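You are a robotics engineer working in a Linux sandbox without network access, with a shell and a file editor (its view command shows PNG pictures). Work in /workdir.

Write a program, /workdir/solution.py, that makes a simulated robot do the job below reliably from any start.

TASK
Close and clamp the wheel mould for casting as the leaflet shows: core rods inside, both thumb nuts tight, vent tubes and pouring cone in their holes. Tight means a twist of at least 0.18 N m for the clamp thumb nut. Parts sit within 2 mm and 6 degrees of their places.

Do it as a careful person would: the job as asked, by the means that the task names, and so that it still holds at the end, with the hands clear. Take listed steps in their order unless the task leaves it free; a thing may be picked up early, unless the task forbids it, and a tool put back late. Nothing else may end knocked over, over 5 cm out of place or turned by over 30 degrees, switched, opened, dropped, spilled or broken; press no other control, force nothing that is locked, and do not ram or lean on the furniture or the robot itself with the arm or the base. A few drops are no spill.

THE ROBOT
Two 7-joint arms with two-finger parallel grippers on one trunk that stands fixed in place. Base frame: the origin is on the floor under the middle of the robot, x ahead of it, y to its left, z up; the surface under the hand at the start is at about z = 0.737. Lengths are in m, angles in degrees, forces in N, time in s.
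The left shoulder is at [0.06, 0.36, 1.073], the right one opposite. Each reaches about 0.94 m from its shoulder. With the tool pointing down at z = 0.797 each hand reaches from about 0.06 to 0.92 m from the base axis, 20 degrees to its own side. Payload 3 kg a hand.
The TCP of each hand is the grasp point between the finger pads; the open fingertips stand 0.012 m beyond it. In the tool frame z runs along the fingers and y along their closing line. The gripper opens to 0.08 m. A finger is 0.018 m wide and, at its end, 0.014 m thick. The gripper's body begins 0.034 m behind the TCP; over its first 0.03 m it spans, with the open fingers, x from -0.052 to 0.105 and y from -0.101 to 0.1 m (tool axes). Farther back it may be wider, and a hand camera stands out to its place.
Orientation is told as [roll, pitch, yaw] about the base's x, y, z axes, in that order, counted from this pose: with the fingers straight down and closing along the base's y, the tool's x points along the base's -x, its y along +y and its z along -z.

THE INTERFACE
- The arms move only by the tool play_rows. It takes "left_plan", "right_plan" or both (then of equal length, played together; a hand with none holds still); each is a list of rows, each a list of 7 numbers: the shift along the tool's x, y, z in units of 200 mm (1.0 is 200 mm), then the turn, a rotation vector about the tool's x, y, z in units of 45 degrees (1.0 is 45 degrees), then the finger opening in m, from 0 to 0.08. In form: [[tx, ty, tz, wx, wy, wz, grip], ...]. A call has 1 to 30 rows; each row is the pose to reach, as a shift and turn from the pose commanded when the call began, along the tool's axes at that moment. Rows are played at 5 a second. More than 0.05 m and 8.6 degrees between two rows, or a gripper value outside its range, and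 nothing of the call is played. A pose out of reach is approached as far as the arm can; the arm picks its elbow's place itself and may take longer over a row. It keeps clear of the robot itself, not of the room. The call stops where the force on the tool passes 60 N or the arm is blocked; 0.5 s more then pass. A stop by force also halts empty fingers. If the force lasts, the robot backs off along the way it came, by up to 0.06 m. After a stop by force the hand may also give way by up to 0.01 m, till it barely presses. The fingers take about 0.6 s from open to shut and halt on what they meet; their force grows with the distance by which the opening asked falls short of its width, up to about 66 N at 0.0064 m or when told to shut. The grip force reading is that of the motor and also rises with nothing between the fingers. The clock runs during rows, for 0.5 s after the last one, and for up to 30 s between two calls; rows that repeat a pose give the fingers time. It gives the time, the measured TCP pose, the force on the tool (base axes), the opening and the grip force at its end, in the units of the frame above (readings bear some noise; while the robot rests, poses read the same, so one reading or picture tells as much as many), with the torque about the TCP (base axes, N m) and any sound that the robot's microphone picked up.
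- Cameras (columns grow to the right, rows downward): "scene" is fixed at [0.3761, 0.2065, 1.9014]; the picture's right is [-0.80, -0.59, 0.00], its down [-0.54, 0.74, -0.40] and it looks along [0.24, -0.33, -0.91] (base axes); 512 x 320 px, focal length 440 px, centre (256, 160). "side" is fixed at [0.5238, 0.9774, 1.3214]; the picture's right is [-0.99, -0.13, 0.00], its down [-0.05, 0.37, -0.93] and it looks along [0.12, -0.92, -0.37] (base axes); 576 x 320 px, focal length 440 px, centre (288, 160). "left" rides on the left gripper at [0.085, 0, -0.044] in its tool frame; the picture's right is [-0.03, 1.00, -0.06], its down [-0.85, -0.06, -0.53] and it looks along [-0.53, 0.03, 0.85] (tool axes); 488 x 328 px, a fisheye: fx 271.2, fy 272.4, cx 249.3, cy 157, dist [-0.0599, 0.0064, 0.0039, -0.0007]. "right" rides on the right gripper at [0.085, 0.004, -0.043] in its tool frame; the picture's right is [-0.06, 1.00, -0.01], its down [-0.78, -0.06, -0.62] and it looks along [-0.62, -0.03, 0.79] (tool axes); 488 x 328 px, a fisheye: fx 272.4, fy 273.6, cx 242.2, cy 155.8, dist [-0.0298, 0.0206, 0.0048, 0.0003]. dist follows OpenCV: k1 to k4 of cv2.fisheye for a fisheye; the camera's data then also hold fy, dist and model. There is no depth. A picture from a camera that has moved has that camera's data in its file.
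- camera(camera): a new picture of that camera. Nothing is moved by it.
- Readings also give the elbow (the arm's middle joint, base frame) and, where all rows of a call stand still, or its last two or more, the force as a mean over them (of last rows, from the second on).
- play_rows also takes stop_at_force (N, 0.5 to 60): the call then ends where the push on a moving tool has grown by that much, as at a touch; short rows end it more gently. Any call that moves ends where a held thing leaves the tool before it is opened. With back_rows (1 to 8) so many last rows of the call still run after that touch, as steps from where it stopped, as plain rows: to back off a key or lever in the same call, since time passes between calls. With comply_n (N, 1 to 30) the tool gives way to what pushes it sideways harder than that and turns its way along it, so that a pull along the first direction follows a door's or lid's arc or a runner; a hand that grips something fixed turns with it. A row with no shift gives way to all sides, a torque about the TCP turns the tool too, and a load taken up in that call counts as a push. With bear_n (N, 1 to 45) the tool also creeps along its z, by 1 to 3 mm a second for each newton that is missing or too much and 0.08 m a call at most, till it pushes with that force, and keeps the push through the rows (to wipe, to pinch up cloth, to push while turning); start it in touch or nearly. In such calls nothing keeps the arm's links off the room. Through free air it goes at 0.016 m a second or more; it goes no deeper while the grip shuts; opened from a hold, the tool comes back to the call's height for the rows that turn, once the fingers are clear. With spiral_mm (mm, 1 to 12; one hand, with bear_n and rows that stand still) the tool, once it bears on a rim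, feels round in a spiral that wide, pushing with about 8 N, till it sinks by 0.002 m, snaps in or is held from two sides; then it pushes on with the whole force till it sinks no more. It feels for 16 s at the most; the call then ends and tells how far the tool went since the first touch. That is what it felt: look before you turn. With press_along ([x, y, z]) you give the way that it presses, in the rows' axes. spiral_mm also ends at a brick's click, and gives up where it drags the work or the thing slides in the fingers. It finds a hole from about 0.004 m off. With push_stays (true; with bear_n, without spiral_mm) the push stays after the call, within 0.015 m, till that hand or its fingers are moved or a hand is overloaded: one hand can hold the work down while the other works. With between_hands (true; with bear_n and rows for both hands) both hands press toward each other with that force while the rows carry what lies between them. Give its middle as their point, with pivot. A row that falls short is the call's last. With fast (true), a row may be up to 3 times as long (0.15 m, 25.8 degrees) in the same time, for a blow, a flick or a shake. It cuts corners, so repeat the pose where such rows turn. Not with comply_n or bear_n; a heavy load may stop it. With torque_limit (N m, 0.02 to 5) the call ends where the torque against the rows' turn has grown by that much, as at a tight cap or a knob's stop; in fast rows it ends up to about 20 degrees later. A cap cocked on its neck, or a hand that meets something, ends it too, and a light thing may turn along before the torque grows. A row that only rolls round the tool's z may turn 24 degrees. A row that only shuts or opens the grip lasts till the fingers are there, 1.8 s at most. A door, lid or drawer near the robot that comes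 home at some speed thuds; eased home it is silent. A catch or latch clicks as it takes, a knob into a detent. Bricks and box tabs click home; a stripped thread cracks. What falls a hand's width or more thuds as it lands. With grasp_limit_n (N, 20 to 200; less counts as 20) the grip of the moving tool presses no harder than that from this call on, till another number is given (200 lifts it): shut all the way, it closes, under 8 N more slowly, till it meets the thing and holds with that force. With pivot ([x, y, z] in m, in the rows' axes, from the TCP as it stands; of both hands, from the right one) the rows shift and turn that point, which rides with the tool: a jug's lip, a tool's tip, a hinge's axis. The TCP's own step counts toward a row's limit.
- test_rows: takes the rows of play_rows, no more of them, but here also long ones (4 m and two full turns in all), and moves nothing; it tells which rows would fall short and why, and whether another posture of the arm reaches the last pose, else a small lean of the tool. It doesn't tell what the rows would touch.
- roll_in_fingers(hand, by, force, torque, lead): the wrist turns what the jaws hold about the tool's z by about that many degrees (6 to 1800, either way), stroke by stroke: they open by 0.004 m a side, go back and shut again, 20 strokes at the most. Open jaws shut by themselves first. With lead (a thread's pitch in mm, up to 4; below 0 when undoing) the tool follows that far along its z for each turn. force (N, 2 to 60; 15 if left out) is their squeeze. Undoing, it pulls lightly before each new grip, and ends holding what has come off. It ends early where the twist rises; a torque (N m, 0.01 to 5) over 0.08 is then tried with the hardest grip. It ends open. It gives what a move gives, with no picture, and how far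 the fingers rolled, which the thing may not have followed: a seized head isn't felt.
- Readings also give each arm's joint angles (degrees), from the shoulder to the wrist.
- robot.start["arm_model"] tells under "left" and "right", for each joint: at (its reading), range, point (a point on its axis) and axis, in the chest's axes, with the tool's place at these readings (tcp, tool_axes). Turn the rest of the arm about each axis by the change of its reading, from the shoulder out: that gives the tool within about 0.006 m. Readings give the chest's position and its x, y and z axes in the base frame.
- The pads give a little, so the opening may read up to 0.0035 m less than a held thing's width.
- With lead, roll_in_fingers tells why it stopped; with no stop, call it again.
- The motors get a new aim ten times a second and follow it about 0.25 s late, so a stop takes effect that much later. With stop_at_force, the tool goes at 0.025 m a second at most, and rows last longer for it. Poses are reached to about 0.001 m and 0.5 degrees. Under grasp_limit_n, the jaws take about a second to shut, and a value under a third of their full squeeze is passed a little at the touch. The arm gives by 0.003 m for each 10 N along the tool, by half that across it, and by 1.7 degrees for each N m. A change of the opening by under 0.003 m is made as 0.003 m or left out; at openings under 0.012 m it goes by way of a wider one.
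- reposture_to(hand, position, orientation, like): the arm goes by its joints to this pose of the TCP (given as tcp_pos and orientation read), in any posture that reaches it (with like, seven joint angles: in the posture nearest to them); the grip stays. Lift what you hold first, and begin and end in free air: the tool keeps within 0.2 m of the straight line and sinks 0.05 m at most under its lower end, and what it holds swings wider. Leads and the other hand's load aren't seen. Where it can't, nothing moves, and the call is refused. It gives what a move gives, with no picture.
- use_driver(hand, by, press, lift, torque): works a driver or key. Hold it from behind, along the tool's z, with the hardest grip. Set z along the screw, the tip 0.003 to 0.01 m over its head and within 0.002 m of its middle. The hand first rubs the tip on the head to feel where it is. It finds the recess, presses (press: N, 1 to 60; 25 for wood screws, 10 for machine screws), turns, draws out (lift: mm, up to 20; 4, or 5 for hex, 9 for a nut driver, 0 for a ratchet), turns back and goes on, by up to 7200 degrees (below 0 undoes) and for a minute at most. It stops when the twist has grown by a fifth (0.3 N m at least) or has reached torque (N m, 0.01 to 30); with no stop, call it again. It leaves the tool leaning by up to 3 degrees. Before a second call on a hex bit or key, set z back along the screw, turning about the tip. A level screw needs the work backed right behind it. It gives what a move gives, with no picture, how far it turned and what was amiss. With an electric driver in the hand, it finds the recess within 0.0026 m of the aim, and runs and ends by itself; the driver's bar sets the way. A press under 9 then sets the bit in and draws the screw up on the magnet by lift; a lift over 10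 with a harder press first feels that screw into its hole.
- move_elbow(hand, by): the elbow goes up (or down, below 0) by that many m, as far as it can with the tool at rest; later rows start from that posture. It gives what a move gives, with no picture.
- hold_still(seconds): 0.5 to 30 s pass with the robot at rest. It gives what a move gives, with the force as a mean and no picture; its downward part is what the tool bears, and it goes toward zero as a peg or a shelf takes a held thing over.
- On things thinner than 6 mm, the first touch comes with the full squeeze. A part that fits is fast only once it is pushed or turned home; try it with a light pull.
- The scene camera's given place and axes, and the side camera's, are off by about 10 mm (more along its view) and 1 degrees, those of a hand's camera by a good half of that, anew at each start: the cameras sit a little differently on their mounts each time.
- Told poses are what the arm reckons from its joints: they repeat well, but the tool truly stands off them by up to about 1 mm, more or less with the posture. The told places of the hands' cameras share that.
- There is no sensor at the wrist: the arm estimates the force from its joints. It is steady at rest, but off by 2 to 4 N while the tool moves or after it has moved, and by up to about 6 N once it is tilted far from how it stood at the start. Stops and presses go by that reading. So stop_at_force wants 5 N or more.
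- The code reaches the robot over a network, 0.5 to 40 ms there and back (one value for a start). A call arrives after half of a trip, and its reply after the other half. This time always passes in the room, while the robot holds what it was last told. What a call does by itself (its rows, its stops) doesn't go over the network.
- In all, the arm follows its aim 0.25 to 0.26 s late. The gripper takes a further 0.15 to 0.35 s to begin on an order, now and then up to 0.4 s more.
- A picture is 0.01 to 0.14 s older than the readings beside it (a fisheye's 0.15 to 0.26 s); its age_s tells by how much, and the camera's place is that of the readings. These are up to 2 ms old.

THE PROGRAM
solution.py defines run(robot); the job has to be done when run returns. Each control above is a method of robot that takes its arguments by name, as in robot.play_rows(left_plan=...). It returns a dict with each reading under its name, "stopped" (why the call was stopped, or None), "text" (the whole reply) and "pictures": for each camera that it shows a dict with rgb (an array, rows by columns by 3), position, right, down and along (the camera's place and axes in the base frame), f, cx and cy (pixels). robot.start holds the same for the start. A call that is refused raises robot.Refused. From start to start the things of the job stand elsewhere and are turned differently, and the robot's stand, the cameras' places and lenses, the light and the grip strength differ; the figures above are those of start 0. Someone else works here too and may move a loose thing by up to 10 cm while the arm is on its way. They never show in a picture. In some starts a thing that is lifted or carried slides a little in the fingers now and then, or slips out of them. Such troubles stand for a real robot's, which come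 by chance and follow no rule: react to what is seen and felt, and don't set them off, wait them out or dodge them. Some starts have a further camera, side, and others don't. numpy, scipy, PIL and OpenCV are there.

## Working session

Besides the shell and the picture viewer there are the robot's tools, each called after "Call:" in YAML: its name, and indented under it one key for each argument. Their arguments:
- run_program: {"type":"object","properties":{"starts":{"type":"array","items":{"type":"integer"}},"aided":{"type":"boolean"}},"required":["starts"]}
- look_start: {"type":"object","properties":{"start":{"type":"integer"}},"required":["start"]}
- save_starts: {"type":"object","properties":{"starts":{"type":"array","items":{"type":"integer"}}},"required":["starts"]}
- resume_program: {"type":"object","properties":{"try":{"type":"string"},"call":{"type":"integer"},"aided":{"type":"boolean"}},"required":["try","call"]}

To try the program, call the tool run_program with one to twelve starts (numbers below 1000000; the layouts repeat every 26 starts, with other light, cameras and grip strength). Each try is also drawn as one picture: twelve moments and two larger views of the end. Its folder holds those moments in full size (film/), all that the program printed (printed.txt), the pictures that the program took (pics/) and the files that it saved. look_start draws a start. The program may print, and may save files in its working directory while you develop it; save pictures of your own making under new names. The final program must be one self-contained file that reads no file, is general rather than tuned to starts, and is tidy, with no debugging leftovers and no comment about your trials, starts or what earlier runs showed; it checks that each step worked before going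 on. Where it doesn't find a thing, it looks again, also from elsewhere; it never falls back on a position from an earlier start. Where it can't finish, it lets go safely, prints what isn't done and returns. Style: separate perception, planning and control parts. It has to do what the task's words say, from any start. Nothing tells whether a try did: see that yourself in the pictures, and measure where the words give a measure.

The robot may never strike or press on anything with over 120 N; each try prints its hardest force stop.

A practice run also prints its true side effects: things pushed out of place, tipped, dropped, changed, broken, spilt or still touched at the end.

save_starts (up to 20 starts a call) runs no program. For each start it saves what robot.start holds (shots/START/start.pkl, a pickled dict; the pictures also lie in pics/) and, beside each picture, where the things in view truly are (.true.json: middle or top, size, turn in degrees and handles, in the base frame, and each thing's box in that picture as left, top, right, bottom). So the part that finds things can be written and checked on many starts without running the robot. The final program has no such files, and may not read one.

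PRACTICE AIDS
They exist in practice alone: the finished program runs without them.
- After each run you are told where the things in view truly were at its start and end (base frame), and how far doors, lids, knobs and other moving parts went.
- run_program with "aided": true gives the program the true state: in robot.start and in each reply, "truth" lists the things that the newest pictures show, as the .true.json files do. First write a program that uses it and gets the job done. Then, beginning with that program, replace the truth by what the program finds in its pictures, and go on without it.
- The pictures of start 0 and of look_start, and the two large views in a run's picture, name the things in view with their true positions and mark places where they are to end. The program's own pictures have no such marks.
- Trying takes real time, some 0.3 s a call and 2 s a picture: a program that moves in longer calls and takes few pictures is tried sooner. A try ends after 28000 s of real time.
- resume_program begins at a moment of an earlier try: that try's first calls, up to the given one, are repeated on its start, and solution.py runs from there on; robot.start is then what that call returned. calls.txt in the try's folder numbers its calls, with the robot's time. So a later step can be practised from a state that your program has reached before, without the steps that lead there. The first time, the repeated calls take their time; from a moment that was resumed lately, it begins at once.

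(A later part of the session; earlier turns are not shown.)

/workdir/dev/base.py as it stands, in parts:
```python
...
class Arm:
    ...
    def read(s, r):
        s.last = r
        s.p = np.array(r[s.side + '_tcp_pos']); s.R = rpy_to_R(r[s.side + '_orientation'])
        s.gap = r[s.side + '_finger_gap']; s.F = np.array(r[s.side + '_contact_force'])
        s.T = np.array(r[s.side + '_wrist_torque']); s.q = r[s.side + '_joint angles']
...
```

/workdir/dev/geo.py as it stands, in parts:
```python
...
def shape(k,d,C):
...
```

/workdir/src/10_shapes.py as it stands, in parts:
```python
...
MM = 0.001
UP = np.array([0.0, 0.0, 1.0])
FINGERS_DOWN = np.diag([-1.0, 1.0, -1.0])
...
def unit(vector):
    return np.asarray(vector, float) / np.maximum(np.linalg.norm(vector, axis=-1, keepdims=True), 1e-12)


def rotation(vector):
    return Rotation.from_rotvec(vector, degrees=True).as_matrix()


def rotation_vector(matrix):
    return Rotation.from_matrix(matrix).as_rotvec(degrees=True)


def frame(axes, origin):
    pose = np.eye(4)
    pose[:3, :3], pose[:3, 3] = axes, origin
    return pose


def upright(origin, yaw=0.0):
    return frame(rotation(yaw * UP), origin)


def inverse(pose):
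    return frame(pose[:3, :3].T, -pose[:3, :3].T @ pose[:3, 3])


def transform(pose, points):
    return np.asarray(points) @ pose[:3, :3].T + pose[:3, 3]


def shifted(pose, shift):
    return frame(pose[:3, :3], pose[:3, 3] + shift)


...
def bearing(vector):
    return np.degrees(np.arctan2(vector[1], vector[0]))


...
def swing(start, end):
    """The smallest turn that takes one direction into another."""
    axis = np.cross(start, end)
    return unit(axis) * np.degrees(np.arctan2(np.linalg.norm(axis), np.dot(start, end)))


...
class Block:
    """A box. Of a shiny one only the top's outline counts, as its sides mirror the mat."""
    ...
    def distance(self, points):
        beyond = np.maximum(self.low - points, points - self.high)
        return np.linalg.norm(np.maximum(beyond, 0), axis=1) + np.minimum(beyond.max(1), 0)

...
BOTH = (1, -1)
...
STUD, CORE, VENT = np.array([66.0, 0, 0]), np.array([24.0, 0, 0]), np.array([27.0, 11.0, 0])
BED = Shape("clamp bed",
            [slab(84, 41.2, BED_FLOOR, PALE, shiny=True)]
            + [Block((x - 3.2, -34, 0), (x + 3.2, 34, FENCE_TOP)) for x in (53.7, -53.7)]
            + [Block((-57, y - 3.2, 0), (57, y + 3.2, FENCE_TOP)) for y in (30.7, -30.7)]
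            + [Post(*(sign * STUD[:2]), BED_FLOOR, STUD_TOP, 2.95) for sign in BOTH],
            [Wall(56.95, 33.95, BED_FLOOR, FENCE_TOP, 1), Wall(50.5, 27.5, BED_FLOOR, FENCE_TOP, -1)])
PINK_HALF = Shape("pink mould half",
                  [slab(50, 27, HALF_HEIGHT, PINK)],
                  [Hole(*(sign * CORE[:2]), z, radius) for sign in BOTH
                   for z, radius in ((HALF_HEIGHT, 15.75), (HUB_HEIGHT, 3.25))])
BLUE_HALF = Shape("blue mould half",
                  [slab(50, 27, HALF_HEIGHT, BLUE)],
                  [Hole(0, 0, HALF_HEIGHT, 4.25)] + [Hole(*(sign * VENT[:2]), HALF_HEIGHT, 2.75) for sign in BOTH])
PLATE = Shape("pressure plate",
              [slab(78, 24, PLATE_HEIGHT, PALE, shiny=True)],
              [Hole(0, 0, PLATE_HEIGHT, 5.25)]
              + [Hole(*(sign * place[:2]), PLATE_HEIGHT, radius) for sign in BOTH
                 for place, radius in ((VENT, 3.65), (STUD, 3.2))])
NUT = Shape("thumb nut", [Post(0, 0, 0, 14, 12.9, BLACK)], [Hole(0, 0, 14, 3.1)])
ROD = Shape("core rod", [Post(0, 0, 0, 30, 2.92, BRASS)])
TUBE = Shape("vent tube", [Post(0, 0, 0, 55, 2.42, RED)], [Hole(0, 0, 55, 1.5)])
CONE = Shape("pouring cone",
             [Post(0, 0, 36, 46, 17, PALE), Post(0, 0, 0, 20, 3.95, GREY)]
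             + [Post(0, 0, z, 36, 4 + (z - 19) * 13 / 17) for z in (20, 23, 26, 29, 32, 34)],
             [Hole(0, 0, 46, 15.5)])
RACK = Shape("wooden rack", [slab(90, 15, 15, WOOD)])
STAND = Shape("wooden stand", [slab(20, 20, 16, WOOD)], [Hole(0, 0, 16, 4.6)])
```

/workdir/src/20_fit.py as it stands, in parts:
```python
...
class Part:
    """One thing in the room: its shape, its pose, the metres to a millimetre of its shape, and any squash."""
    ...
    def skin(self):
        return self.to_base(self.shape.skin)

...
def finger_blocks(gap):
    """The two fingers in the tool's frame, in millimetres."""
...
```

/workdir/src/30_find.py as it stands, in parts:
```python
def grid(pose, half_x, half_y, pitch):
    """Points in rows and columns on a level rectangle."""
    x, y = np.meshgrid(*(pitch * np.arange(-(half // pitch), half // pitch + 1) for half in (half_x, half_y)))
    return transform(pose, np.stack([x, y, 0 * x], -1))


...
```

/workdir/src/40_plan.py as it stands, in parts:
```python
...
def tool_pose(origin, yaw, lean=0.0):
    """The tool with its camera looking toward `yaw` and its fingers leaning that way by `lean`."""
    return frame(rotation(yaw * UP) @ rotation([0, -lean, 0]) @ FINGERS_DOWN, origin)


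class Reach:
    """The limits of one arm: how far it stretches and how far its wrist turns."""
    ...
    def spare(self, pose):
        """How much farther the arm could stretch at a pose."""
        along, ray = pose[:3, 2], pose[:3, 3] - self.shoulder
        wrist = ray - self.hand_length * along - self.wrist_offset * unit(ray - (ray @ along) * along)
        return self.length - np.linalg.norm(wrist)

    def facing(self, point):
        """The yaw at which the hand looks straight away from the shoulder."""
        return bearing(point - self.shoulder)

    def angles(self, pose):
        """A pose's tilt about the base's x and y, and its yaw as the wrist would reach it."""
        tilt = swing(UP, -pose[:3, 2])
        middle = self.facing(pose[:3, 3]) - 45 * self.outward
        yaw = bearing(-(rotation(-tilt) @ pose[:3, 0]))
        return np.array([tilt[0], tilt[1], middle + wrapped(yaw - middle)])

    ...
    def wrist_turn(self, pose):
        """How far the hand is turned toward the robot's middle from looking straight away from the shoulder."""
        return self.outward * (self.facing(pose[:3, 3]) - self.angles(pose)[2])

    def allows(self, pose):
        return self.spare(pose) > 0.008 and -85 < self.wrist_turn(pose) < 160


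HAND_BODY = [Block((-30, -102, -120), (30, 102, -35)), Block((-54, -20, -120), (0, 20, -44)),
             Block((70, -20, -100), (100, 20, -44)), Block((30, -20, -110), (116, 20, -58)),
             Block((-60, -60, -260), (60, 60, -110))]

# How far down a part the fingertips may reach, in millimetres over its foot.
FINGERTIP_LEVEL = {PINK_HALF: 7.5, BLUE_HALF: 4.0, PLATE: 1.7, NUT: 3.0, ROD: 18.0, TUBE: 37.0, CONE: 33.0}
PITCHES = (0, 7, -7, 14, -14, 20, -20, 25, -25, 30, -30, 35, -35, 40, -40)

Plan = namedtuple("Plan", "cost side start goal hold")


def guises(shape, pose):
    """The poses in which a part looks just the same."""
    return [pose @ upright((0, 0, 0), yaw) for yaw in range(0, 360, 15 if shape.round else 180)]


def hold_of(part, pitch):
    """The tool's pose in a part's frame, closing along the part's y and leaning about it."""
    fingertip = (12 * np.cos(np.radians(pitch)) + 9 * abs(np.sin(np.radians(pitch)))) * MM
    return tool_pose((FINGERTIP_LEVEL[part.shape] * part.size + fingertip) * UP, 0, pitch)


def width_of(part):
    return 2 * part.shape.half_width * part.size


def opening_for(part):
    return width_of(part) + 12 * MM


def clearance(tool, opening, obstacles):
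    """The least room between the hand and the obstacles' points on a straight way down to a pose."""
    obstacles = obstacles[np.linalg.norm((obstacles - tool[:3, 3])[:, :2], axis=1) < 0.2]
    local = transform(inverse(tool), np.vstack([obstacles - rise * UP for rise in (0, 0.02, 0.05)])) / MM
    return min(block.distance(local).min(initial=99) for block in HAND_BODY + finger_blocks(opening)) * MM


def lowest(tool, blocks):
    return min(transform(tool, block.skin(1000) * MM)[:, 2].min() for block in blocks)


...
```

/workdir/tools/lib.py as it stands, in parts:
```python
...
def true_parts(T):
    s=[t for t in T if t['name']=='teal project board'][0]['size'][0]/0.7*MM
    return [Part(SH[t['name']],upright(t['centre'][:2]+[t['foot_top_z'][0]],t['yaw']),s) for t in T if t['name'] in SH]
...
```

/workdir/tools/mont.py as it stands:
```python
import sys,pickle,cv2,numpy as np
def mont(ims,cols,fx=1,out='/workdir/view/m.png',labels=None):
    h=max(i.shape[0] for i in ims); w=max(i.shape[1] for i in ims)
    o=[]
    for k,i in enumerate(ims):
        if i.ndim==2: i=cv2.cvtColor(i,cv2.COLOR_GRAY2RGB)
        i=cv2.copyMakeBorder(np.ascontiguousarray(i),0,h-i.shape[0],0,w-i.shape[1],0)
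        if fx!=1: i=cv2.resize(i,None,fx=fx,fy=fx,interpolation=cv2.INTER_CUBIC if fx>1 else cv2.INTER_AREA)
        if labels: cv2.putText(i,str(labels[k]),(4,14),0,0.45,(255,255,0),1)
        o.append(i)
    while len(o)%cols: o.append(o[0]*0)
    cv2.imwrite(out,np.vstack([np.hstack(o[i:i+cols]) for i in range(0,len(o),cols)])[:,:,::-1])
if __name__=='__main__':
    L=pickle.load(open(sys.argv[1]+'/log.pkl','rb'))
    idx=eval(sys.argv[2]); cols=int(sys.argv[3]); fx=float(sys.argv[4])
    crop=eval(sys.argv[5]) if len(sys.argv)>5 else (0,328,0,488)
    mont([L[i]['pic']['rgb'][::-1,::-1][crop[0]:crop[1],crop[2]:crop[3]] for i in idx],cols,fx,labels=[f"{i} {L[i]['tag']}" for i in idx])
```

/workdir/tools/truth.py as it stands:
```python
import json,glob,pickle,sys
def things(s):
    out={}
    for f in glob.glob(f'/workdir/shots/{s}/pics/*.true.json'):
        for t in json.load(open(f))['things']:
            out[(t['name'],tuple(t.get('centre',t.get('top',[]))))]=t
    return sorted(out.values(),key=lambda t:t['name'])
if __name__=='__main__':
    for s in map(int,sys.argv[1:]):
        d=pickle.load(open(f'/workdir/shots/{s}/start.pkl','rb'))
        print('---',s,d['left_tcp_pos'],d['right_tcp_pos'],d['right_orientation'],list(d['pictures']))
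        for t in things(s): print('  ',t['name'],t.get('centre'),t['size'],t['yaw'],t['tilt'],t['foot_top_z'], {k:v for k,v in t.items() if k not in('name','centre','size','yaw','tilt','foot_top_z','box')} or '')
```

```bash
cd /workdir && cat > src/35_scene.py <<'E'


class Scene:
    """What is known of the work place. The mould is the bed with all that has been put on it."""

    def __init__(self, mat, bed):
        self.mat, self.bed = mat, bed
        self.mould, self.loose, self.fixtures = [bed], [], []

    @property
    def floor(self):
        return self.mat.pose[2, 3]

    def things(self, *but):
        return [thing for thing in self.mould + self.loose + self.fixtures if thing not in but]

    def top(self, *but):
        return max(thing.skin()[:, 2].max() for thing in self.things(*but))

    def obstacles(self, *but):
        """Points on the things and on the leaflet, which stands along the mat's far edge and leans back."""
        foot = self.mat.pose @ frame(rotation([0, -60, 0]), (self.mat.half_depth + 0.008, 0, 0))
        leaflet = grid(foot @ upright((0.15, 0, 0)), 0.15, 0.24, 0.0099).reshape(-1, 3)
        return np.vstack([thing.skin() for thing in self.things(*but)] + [leaflet])
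E
python - <<'E'
s=open('/workdir/src/40_plan.py').read()
s=s[:s.index('\n    def allows')]
s=s.replace('''    def facing(self, point):
        """The yaw at which the hand looks straight away from the shoulder."""
        return bearing(point - self.shoulder)
''','''    def easy_yaw(self, point):
        """The yaw in the middle of the wrist's range: somewhat inward from looking away from the shoulder."""
        return bearing(point - self.shoulder) - 40 * self.outward
''')
s=s.replace('''        tilt = swing(UP, -pose[:3, 2])
        middle = self.facing(pose[:3, 3]) - 45 * self.outward
''','''        tilt, middle = swing(UP, -pose[:3, 2]), self.easy_yaw(pose[:3, 3])
''')
s=s.replace('''        """How far the hand is turned toward the robot's middle from looking straight away from the shoulder."""
        return self.outward * (self.facing(pose[:3, 3]) - self.angles(pose)[2])
''','''        """How far the hand is turned anticlockwise from the middle of the wrist's range."""
        return self.angles(pose)[2] - self.easy_yaw(pose[:3, 3])

    def allows(self, pose):
        across = self.outward * (self.shoulder[1] - pose[1, 3])
        return self.spare(pose) > 0.008 and abs(self.wrist_turn(pose)) < 122 and across < pose[0, 3] + 0.03

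    def nearest(self, pose):
        """A pose, drawn toward the shoulder as far as it takes to reach it."""
        while self.spare(pose) < 0.01:
            pose = shifted(pose, 0.005 * unit((self.shoulder - pose[:3, 3]) * [1, 1, 0]))
        return pose
''')
s+='''

HAND_BODY = [Block((-30, -102, -120), (30, 102, -35)), Block((-54, -20, -120), (0, 20, -44)),
             Block((70, -20, -100), (100, 20, -44)), Block((30, -20, -110), (116, 20, -58)),
             Block((-60, -60, -260), (60, 60, -110))]
HAND_CORNERS = np.vstack([block.skin(1000) for block in HAND_BODY]) * MM

# How far down a standing part the fingertips may reach, in millimetres over its foot.
FINGERTIP_LEVEL = {PINK_HALF: 7.5, BLUE_HALF: 4.0, PLATE: 1.7, NUT: 3.0, ROD: 18.0, TUBE: 37.0, CONE: 33.0}
PITCHES = (0, 7, -7, 14, -14, 20, -20, 25, -25, 28, -28, 31, -31, 35, -35, 40, -40)
MARGINS = (12 * MM, 5 * MM)

# A grip: the tool's pose in the part's frame, and how wide the fingers are opened round it.
Grip = namedtuple("Grip", "hold opening")
Plan = namedtuple("Plan", "cost side grip start goal")


def guises(shape, pose):
    """The poses in which a part looks just the same."""
    return [pose @ upright((0, 0, 0), yaw) for yaw in range(0, 360, 15 if shape.round else 180)]


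def width_of(part):
    return 2 * part.shape.half_width * part.size


def grip_on(part, pitch, margin, along=0.0):
    """A grip that closes along the part's y and leans about it."""
    fingertip = (12 * np.cos(np.radians(pitch)) + 9 * abs(np.sin(np.radians(pitch)))) * MM
    place = np.array([along, 0, FINGERTIP_LEVEL[part.shape]]) * part.size + fingertip * UP
    return Grip(tool_pose(place, 0, pitch), width_of(part) + margin)


def clearance(tool, opening, obstacles):
    """The least room between the hand and the obstacles' points on a straight way down to a pose."""
    obstacles = obstacles[np.linalg.norm((obstacles - tool[:3, 3])[:, :2], axis=1) < 0.22]
    local = transform(inverse(tool), np.vstack([obstacles - rise * UP for rise in (0, 0.02, 0.05)])) / MM
    local = local[(local[:, 2] < 25) & (np.abs(local[:, :2]) < 130).all(1)]
    return min(block.distance(local).min(initial=99) for block in HAND_BODY + finger_blocks(opening)) * MM


def pose_cost(reach, tool, opening, obstacles, floor):
    """How awkward a pose is for an arm; infinite where it is out of reach or the hand has no room."""
    if not (reach.allows(tool) and reach.allows(shifted(tool, 0.1 * UP))):
        return np.inf
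    room = min(clearance(tool, opening, obstacles), transform(tool, HAND_CORNERS)[:, 2].min() - floor)
    if room < 0.5 * MM:
        return np.inf
    from_straight = reach.wrist_turn(tool) - 25 * reach.outward
    return 4 * MM / min(room, 12 * MM) + (from_straight / 100) ** 2 + 0.01 / min(reach.spare(tool), 0.2)


def plan_move(part, goal, reaches, scene, pitches=PITCHES):
    """The best arm and grip to take a part to a goal, or None."""
    best, obstacles = Plan(np.inf, *[None] * 4), scene.obstacles(part)
    offsets = (0.0,) if part.shape.round else (0.0, 15.0, -15.0, 30.0, -30.0)
    for margin, along, pitch, (side, reach) in itertools.product(MARGINS, offsets, pitches, reaches.items()):
        grip, ends = grip_on(part, pitch, margin, along), []
        cost = abs(pitch) / 5 + abs(along) / 6 + 2 * (margin < MARGINS[0])
        for choices in (guises(part.shape, part.pose), guises(part.shape, goal)):
            if cost < best.cost:
                costs = [pose_cost(reach, pose @ grip.hold, grip.opening, obstacles, scene.floor) for pose in choices]
                cost += min(costs)
                ends.append(choices[np.argmin(costs)])
        if cost < best.cost:
            best = Plan(cost, side, grip, *ends)
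    return best if best.side else None


def free_spots(part, scene):
    """Places on the near half of the mat where a part can be put down, those next to the bed first."""
    mat = scene.mat
    spots = grid(mat.pose @ upright((-0.35 * mat.half_depth, 0, 0)), 0.045, mat.half_length - 0.07, 0.02).reshape(-1, 3)
    obstacles = scene.obstacles(part)[::3, :2]
    room = np.array([np.linalg.norm(obstacles - spot[:2], axis=1).min() for spot in spots])
    room = np.minimum(room - part.shape.half_length * part.size, 0.05)
    order = np.argsort(np.linalg.norm(spots - scene.bed.origin, axis=1) - 5 * room)
    return spots[order][room[order] > 0.012]
'''
open('/workdir/src/40_plan.py','w').write(s)
E
cat >> tools/lib.py <<'E'
def true_scene(T):
    parts=true_parts(T); bed=[p for p in parts if p.shape is BED][0]; s=bed.size
    fwd=bed.pose[:3,1]*np.sign(bed.pose[0,1]); site=upright(bed.origin,bearing(fwd))
    sc=Scene(Mat(site@upright((45*s,0,0)),155*s,350*s),bed); sc.loose=[p for p in parts if p is not bed]
    sc.fixtures=[Part(RACK,site@upright(np.array([110,180,0])*s,90),s),Part(STAND,site@upright(np.array([110,-150,0])*s),s)]
    return sc
E
cat > dev/t7.py <<'E'
exec(open('/workdir/tools/lib.py').read())
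from truth import things
for st in eval(sys.argv[1]):
    d=pickle.load(open(f'shots/{st}/start.pkl','rb')); sc=true_scene(things(st)); bed=sc.bed; s=bed.size
    R={k:Reach(d,k) for k in('left','right')}; out=[]; t0=time.time()
    for sh,pl in [(PINK_HALF,10.5*UP)]+[(ROD,k*CORE+13.5*UP) for k in BOTH]+[(BLUE_HALF,28.5*UP),(PLATE,46.5*UP)]+[(NUT,k*STUD+54.5*UP) for k in BOTH]+[(TUBE,k*VENT+36*UP) for k in BOTH]+[(CONE,36*UP)]:
        c=[p for p in sc.loose if p.shape is sh]; goal=bed.pose@upright(pl*s)
        if not c: sc.mould.append(Part(sh,goal,s)); continue
        p=c[0]; P=plan_move(p,goal,R,sc,(0,) if sh is NUT else PITCHES); tag=''
        if P is None:
            tag='STAGE '
            for spot in free_spots(p,sc)[::8]:
                P=plan_move(p,upright(spot),R,sc)
                if P: break
        if P is None: out.append(f'{sh.name} NONE')
        elif tag or P.cost>3.2: out.append(f"{tag}{sh.name.split()[-1]} {P.side[0]} c{P.cost:.1f} p{-rotation_vector(P.grip.hold[:3,:3]@FINGERS_DOWN)[1]:.0f} a{P.grip.hold[0,3]/MM:.0f} m{(P.grip.opening-width_of(p))/MM:.0f}")
        sc.loose.remove(p); p.pose=goal; sc.mould.append(p)
    ax=bed.pose[:3,0]*np.sign(bed.pose[1,0])
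    print(st,round(time.time()-t0),[int(R[k].spare(tool_pose(bed.origin+R[k].outward*ax*66*s+.07*UP,0))/MM) for k in R],*out,sep=' | ',flush=True)
E
python dev/t7.py 'range(0,20)' > /tmp/a.txt & python dev/t7.py 'range(20,40)' > /tmp/b.txt; wait; cat /tmp/a.txt /tmp/b.txt
```

```text
0 | 2 | [30, 170] | rod r c6.3 p14 a0 m12
1 | 4 | [219, 86] | half l c6.1 p-0 a14 m12 | plate l c11.9 p-0 a0 m5 | STAGE nut l c3.4 p7 a0 m12
2 | 1 | [180, 122] | plate l c5.1 p-0 a14 m12
3 | 2 | [209, 136] | plate l c3.2 p-0 a0 m12 | STAGE nut l c2.9 p7 a0 m12
4 | 4 | [125, 72] | plate l c6.4 p-0 a-15 m12 | thumb nut NONE
5 | 2 | [92, 146]
6 | 13 | [200, 183] | pressure plate NONE
7 | 2 | [191, 135] | plate l c6.1 p-0 a0 m12
8 | 3 | [164, 64] | half l c7.2 p-7 a15 m12 | plate l c3.3 p-0 a0 m12 | STAGE nut r c10.1 p28 a0 m12 | STAGE nut r c9.8 p28 a0 m12
9 | 1 | [94, 165] | rod l c3.2 p-0 a0 m12
10 | 1 | [152, 186]
11 | 2 | [130, 204] | STAGE nut r c2.7 p7 a0 m12
12 | 1 | [129, 147] | half r c4.3 p7 a0 m12 | plate r c3.6 p-0 a0 m12 | STAGE nut l c3.3 p7 a0 m12
13 | 2 | [237, 112] | half r c7.4 p-0 a30 m12 | plate l c3.5 p-0 a0 m12
14 | 2 | [122, 118] | plate l c4.5 p-0 a0 m12
15 | 2 | [102, 162] | plate r c4.1 p-0 a0 m12
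16 | 2 | [137, 210] | half r c5.7 p14 a0 m12 | rod l c3.3 p-0 a0 m12
17 | 2 | [150, 208] | plate r c3.8 p-0 a0 m12
18 | 2 | [124, 126] | plate r c13.1 p20 a-29 m12 | STAGE nut r c2.6 p7 a0 m12 | cone r c5.5 p20 a0 m12
19 | 2 | [125, 175] | plate r c6.6 p-0 a0 m5
20 | 2 | [190, 138]
21 | 1 | [116, 181] | plate r c3.5 p-0 a0 m12 | STAGE nut r c2.8 p7 a0 m12
22 | 2 | [96, 190] | half l c3.7 p-0 a0 m12 | STAGE nut r c3.3 p7 a0 m12
23 | 2 | [94, 135] | plate r c3.5 p-0 a0 m12 | cone r c8.4 p31 a0 m12
24 | 1 | [188, 201] | plate r c3.4 p-0 a0 m12
25 | 2 | [53, 105] | half l c3.9 p7 a0 m12 | rod l c4.4 p7 a0 m12 | rod l c3.5 p-0 a0 m12 | plate r c8.9 p7 a-14 m12 | tube l c3.6 p7 a0 m12 | cone r c4.9 p14 a0 m12
26 | 2 | [31, 169] | rod l c5.2 p7 a0 m12 | rod l c5.8 p7 a0 m12
27 | 3 | [219, 86] | half l c6.1 p-0 a14 m12 | plate l c11.9 p-0 a0 m5 | STAGE nut l c3.4 p7 a0 m12
28 | 1 | [180, 121] | plate l c5.1 p-0 a14 m12
29 | 2 | [209, 136] | plate l c3.2 p-0 a0 m12 | STAGE nut l c2.9 p7 a0 m12
30 | 4 | [125, 72] | plate l c6.4 p-0 a-15 m12 | thumb nut NONE
31 | 2 | [93, 146]
32 | 13 | [201, 183] | pressure plate NONE
33 | 2 | [191, 135] | plate l c6.1 p-0 a0 m12
34 | 4 | [164, 64] | half l c7.2 p-7 a15 m12 | plate l c3.3 p-0 a0 m12 | STAGE nut r c10.1 p28 a0 m12 | STAGE nut r c9.8 p28 a0 m12
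35 | 1 | [94, 165] | rod l c3.2 p-0 a0 m12
36 | 2 | [152, 185]
37 | 2 | [130, 203] | STAGE nut r c2.7 p7 a0 m12
38 | 2 | [129, 147] | half r c4.3 p7 a0 m12 | plate r c3.6 p-0 a0 m12 | STAGE nut l c3.3 p7 a0 m12
39 | 3 | [237, 112] | half r c7.4 p-0 a30 m12 | plate l c3.5 p-0 a0 m12
```

```bash
cd /workdir && ls && ls src dev tools runs && wc -l src/* dev/* tools/*.py && cat src/00* 2>/dev/null; cat src/10_shapes.py
```

```text
dev
pics
runs
shots
solution.py
src
start0
tools
view
dev:
base.py
common.py
ex1.py
ex2.py
ex3.py
ex4.py
ex5.py
ex6.py
ex7.py
ex8.py
ex9.py
geo.py
geo2.py
geo3.py
leaf.py
t1.py
t2.py
t3.py
t4.py
t5.py
t6.py
t7.py
wrap.py
x.pkl

runs:
003_start4
004_start4
005_start24
006_start24
007_start24
008_start24
009_start24
010_start24
011_start24
012_start24
013_start24
014_start24
015_start24
016_start24
017_start24
018_start24

src:
10_shapes.py
20_fit.py
30_find.py
35_scene.py
40_plan.py
50_arm.py

tools:
hist.py
lay.py
lib.py
mont.py
pics.py
replay.py
truth.py
   267 src/10_shapes.py
   246 src/20_fit.py
    31 src/30_find.py
    24 src/35_scene.py
   134 src/40_plan.py
   116 src/50_arm.py
    73 dev/base.py
    21 dev/common.py
    28 dev/ex1.py
    27 dev/ex2.py
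    16 dev/ex3.py
    22 dev/ex4.py
    80 dev/ex5.py
    24 dev/ex6.py
    16 dev/ex7.py
    33 dev/ex8.py
    23 dev/ex9.py
   145 dev/geo.py
    11 dev/geo2.py
    13 dev/geo3.py
    47 dev/leaf.py
    18 dev/t1.py
    20 dev/t2.py
    18 dev/t3.py
    21 dev/t4.py
    17 dev/t5.py
     7 dev/t6.py
    19 dev/t7.py
    35 dev/wrap.py
    24 dev/x.pkl
     8 tools/hist.py
    16 tools/lay.py
    26 tools/lib.py
    17 tools/mont.py
    14 tools/pics.py
    21 tools/replay.py
    12 tools/truth.py
  1690 total
"""Close and clamp the wheel mould as its leaflet shows.

The order is: pink half, core rods, blue half, pressure plate, thumb nuts, vent tubes, pouring cone.
The file has five parts: shapes, perception, planning, control and the job.
Lengths are in metres and angles in degrees, except in the parts' shapes, which are in millimetres.
"""
import itertools
from collections import namedtuple

import cv2
import numpy as np
from scipy.spatial.transform import Rotation

# ======================================================================================================
# Shapes: frames, and what the parts look like
# ======================================================================================================

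MM = 0.001
UP = np.array([0.0, 0.0, 1.0])
FINGERS_DOWN = np.diag([-1.0, 1.0, -1.0])


class Setback(Exception):
    """A step did not work out, but may be tried again."""


def unit(vector):
    return np.asarray(vector, float) / np.maximum(np.linalg.norm(vector, axis=-1, keepdims=True), 1e-12)


def rotation(vector):
    return Rotation.from_rotvec(vector, degrees=True).as_matrix()


def rotation_vector(matrix):
    return Rotation.from_matrix(matrix).as_rotvec(degrees=True)


def frame(axes, origin):
    pose = np.eye(4)
    pose[:3, :3], pose[:3, 3] = axes, origin
    return pose


def upright(origin, yaw=0.0):
    return frame(rotation(yaw * UP), origin)


def inverse(pose):
    return frame(pose[:3, :3].T, -pose[:3, :3].T @ pose[:3, 3])


def transform(pose, points):
    return np.asarray(points) @ pose[:3, :3].T + pose[:3, 3]


def shifted(pose, shift):
    return frame(pose[:3, :3], pose[:3, 3] + shift)


def at_height(pose, z):
    return shifted(pose, (z - pose[2, 3]) * UP)


def turned(pose, vector, pivot):
    turn = rotation(vector)
    return frame(turn @ pose[:3, :3], pivot + turn @ (pose[:3, 3] - pivot))


def bearing(vector):
    return np.degrees(np.arctan2(vector[1], vector[0]))


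def heading(yaw):
    return np.array([np.cos(np.radians(yaw)), np.sin(np.radians(yaw)), 0.0])


def wrapped(angle, period=360.0):
    return (angle + period / 2) % period - period / 2


def swing(start, end):
    """The smallest turn that takes one direction into another."""
    axis = np.cross(start, end)
    return unit(axis) * np.degrees(np.arctan2(np.linalg.norm(axis), np.dot(start, end)))


def tilt_of(pose):
    return np.linalg.norm(swing(UP, pose[:3, 2]))


# How the colour changes from outside an outline to inside it. A crease may go either way.
CREASE = np.zeros(3)
DARK, PALE, GREY = unit([-1, -1, -1]), unit([1, 0, 0]), unit([1, -0.4, -0.3])
PINK, BLUE, RED = unit([1, -1, 0]), unit([-0.3, -0.7, 1]), unit([0.5, -1, 0])
BLACK, BRASS, WOOD = unit([0, -1, -1]), unit([0.3, 0, -1]), unit([1, 0, -1])


def edge_table(point, tangent, inward, tint):
    """Edge samples, one a row: place, direction, way into the surface, colour change."""
    return np.hstack(np.broadcast_arrays(point, tangent, inward, tint))


def straight_edge(start, end, inward, tint, step):
    count = max(2, int(np.linalg.norm(end - start) / step))
    share = np.linspace(0, 1, count + 2)[1:-1, None]
    return edge_table(start + share * (end - start), unit(end - start), inward, tint)


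def spokes(radius, step):
    angle = np.linspace(0, 2 * np.pi, max(12, int(2 * np.pi * radius / step)), endpoint=False)
    return np.column_stack([np.cos(angle), np.sin(angle), np.zeros_like(angle)])


def slab_passage(start, run, low, high):
    """Where rays enter and leave the space between two planes."""
    run = np.where(np.abs(run) < 1e-9, 1e-9, run)
    first, second = (low - start) / run, (high - start) / run
    return np.minimum(first, second), np.maximum(first, second)


class Block:
    """A box. Of a shiny one only the top's outline counts, as its sides mirror the mat."""

    def __init__(self, low, high, tint=None, shiny=False):
        self.low, self.high = np.array(low, float), np.array(high, float)
        self.tint, self.shiny = tint, shiny

    def edges(self, eye, step):
        if self.tint is None:
            return
        middle, half = (self.low + self.high) / 2, (self.high - self.low) / 2
        normals = [sign * np.eye(3)[axis] for axis in (2, 1, 0) for sign in (1, -1)]
        faces = [(normal, normal @ (eye - middle - normal * half) > 0) for normal in normals]
        for (first, first_seen), (second, second_seen) in itertools.combinations(faces, 2):
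            if first @ second or not (first_seen or second_seen) or (self.shiny and first[2] < 1):
                continue
            centre, run = middle + (first + second) * half, (1 - np.abs(first + second)) * half
            tint = CREASE if first_seen and second_seen and not self.shiny else self.tint
            yield straight_edge(centre - run, centre + run, -second if first_seen else -first, tint, step)

    def blocks(self, eye, points, grow):
        enter, leave = slab_passage(eye, points - eye, self.low - grow, self.high + grow)
        return np.minimum(leave.min(1), 1) > np.maximum(enter.max(1), 0)

    def distance(self, points):
        beyond = np.maximum(self.low - points, points - self.high)
        return np.linalg.norm(np.maximum(beyond, 0), axis=1) + np.minimum(beyond.max(1), 0)

    def skin(self, step):
        ticks = [np.linspace(low, high, int((high - low) / step) + 2) for low, high in zip(self.low, self.high)]
        points = np.stack(np.meshgrid(*ticks), -1).reshape(-1, 3)
        return points[self.distance(points) > -1e-6]


class Post:
    """A cylinder along z."""

    def __init__(self, x, y, bottom, top, radius, tint=None):
        self.foot, self.head = np.array([x, y, bottom], float), np.array([x, y, top], float)
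        self.radius, self.tint = radius, tint

    def edges(self, eye, step):
        if self.tint is None:
            return
        away = (eye - self.foot)[:2]
        if np.linalg.norm(away) > self.radius:
            for sign in (1, -1):
                out = heading(bearing(away) + sign * np.degrees(np.arccos(self.radius / np.linalg.norm(away))))
                yield straight_edge(self.foot + self.radius * out, self.head + self.radius * out, -out,
                                    self.tint, step)
        out = spokes(self.radius, step)
        for centre, normal in ((self.head, UP), (self.foot, -UP)):
            rim = centre + self.radius * out
            wall_seen = ((eye - rim) * out).sum(1) > 0
            if normal @ (eye - centre) > 0:
                yield edge_table(rim, np.cross(UP, out), -out, np.where(wall_seen[:, None], CREASE, self.tint))
            else:
                yield edge_table(rim, np.cross(UP, out), -normal, self.tint)[wall_seen]

    def blocks(self, eye, points, grow):
        run, away = points - eye, (eye - self.foot)[:2]
        enter, leave = slab_passage(eye[2], run[:, 2], self.foot[2] - grow, self.head[2] + grow)
        square, mixed = (run[:, :2] ** 2).sum(1) + 1e-9, run[:, :2] @ away
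        root = np.sqrt(np.maximum(mixed ** 2 - square * (away @ away - (self.radius + grow) ** 2), 0))
        enter, leave = np.maximum(enter, (-mixed - root) / square), np.minimum(leave, (root - mixed) / square)
        return np.minimum(leave, 1) > np.maximum(enter, 0)

    def skin(self, step):
        levels = np.linspace(self.foot, self.head, int((self.head - self.foot)[2] / step) + 2)
        return np.vstack([(levels[:, None] + self.radius * spokes(self.radius, step)).reshape(-1, 3), self.head])


class Hole:
    """The rim of a round hole in a level face."""

    def __init__(self, x, y, z, radius):
        self.centre, self.radius = np.array([x, y, z], float), radius

    def edges(self, eye, step):
        if eye[2] > self.centre[2]:
            out = spokes(self.radius, 0.7 * step)
            yield edge_table(self.centre + self.radius * out, np.cross(UP, out), -out, DARK)


class Wall:
    """The outer (facing 1) or inner (facing -1) wall of the bed's dark fence."""

    def __init__(self, half_length, half_width, bottom, top, facing):
        self.half, self.bottom, self.top, self.facing = np.array([half_length, half_width, 0]), bottom, top, facing

    def edges(self, eye, step):
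        for side in map(heading, (0, 90, 180, 270)):
            centre, run, normal = side * self.half, np.cross(UP, side) * self.half, side * self.facing
            z, inward = (self.bottom, UP) if normal @ (eye - centre) > 0 else (self.top, -normal)
            yield straight_edge(centre - run + z * UP, centre + run + z * UP, inward, DARK, step)


def slab(half_length, half_width, height, tint, shiny=False):
    return Block((-half_length, -half_width, 0), (half_length, half_width, height), tint, shiny)


class Shape:
    """A kind of part at full size, with its origin in the middle of its foot and x along its length."""

    def __init__(self, name, solids, marks=()):
        self.name, self.solids, self.marks = name, list(solids), list(marks)
        self.round = isinstance(self.solids[0], Post)
        self.skin = np.vstack([solid.skin(4.0) for solid in self.solids])
        self.half_length, self.half_width, self.height = self.skin.max(0)
        self.slender = self.half_length < 5

    def edges(self, eye, step):
        return np.vstack([table for item in self.solids + self.marks for table in item.edges(eye, step)])


BOTH = (1, -1)
BED_FLOOR, FENCE_TOP, STUD_TOP, HALF_HEIGHT, PLATE_HEIGHT, HUB_HEIGHT = 10.5, 15.3, 61.0, 18.0, 8.0, 12.4
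STUD, CORE, VENT = np.array([66.0, 0, 0]), np.array([24.0, 0, 0]), np.array([27.0, 11.0, 0])

BED = Shape("clamp bed",
            [slab(84, 41.2, BED_FLOOR, PALE, shiny=True)]
            + [Block((x - 3.2, -34, 0), (x + 3.2, 34, FENCE_TOP)) for x in (53.7, -53.7)]
            + [Block((-57, y - 3.2, 0), (57, y + 3.2, FENCE_TOP)) for y in (30.7, -30.7)]
            + [Post(*(sign * STUD[:2]), BED_FLOOR, STUD_TOP, 2.95) for sign in BOTH],
            [Wall(56.95, 33.95, BED_FLOOR, FENCE_TOP, 1), Wall(50.5, 27.5, BED_FLOOR, FENCE_TOP, -1)])
PINK_HALF = Shape("pink mould half",
                  [slab(50, 27, HALF_HEIGHT, PINK)],
                  [Hole(*(sign * CORE[:2]), z, radius) for sign in BOTH
                   for z, radius in ((HALF_HEIGHT, 15.75), (HUB_HEIGHT, 3.25))])
BLUE_HALF = Shape("blue mould half",
                  [slab(50, 27, HALF_HEIGHT, BLUE)],
                  [Hole(0, 0, HALF_HEIGHT, 4.25)] + [Hole(*(sign * VENT[:2]), HALF_HEIGHT, 2.75) for sign in BOTH])
PLATE = Shape("pressure plate",
              [slab(78, 24, PLATE_HEIGHT, PALE, shiny=True)],
              [Hole(0, 0, PLATE_HEIGHT, 5.25)]
              + [Hole(*(sign * place[:2]), PLATE_HEIGHT, radius) for sign in BOTH
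                 for place, radius in ((VENT, 3.65), (STUD, 3.2))])
NUT = Shape("thumb nut", [Post(0, 0, 0, 14, 12.9, BLACK)], [Hole(0, 0, 14, 3.1)])
ROD = Shape("core rod", [Post(0, 0, 0, 30, 2.92, BRASS)])
TUBE = Shape("vent tube", [Post(0, 0, 0, 55, 2.42, RED)], [Hole(0, 0, 55, 1.5)])
CONE = Shape("pouring cone",
             [Post(0, 0, 36, 46, 17, PALE), Post(0, 0, 0, 20, 3.95, GREY)]
             + [Post(0, 0, z, 36, 4 + (z - 19) * 13 / 17) for z in (20, 23, 26, 29, 32, 34)],
             [Hole(0, 0, 46, 15.5)])
RACK = Shape("wooden rack", [slab(90, 15, 15, WOOD)])
STAND = Shape("wooden stand", [slab(20, 20, 16, WOOD)], [Hole(0, 0, 16, 4.6)])
```

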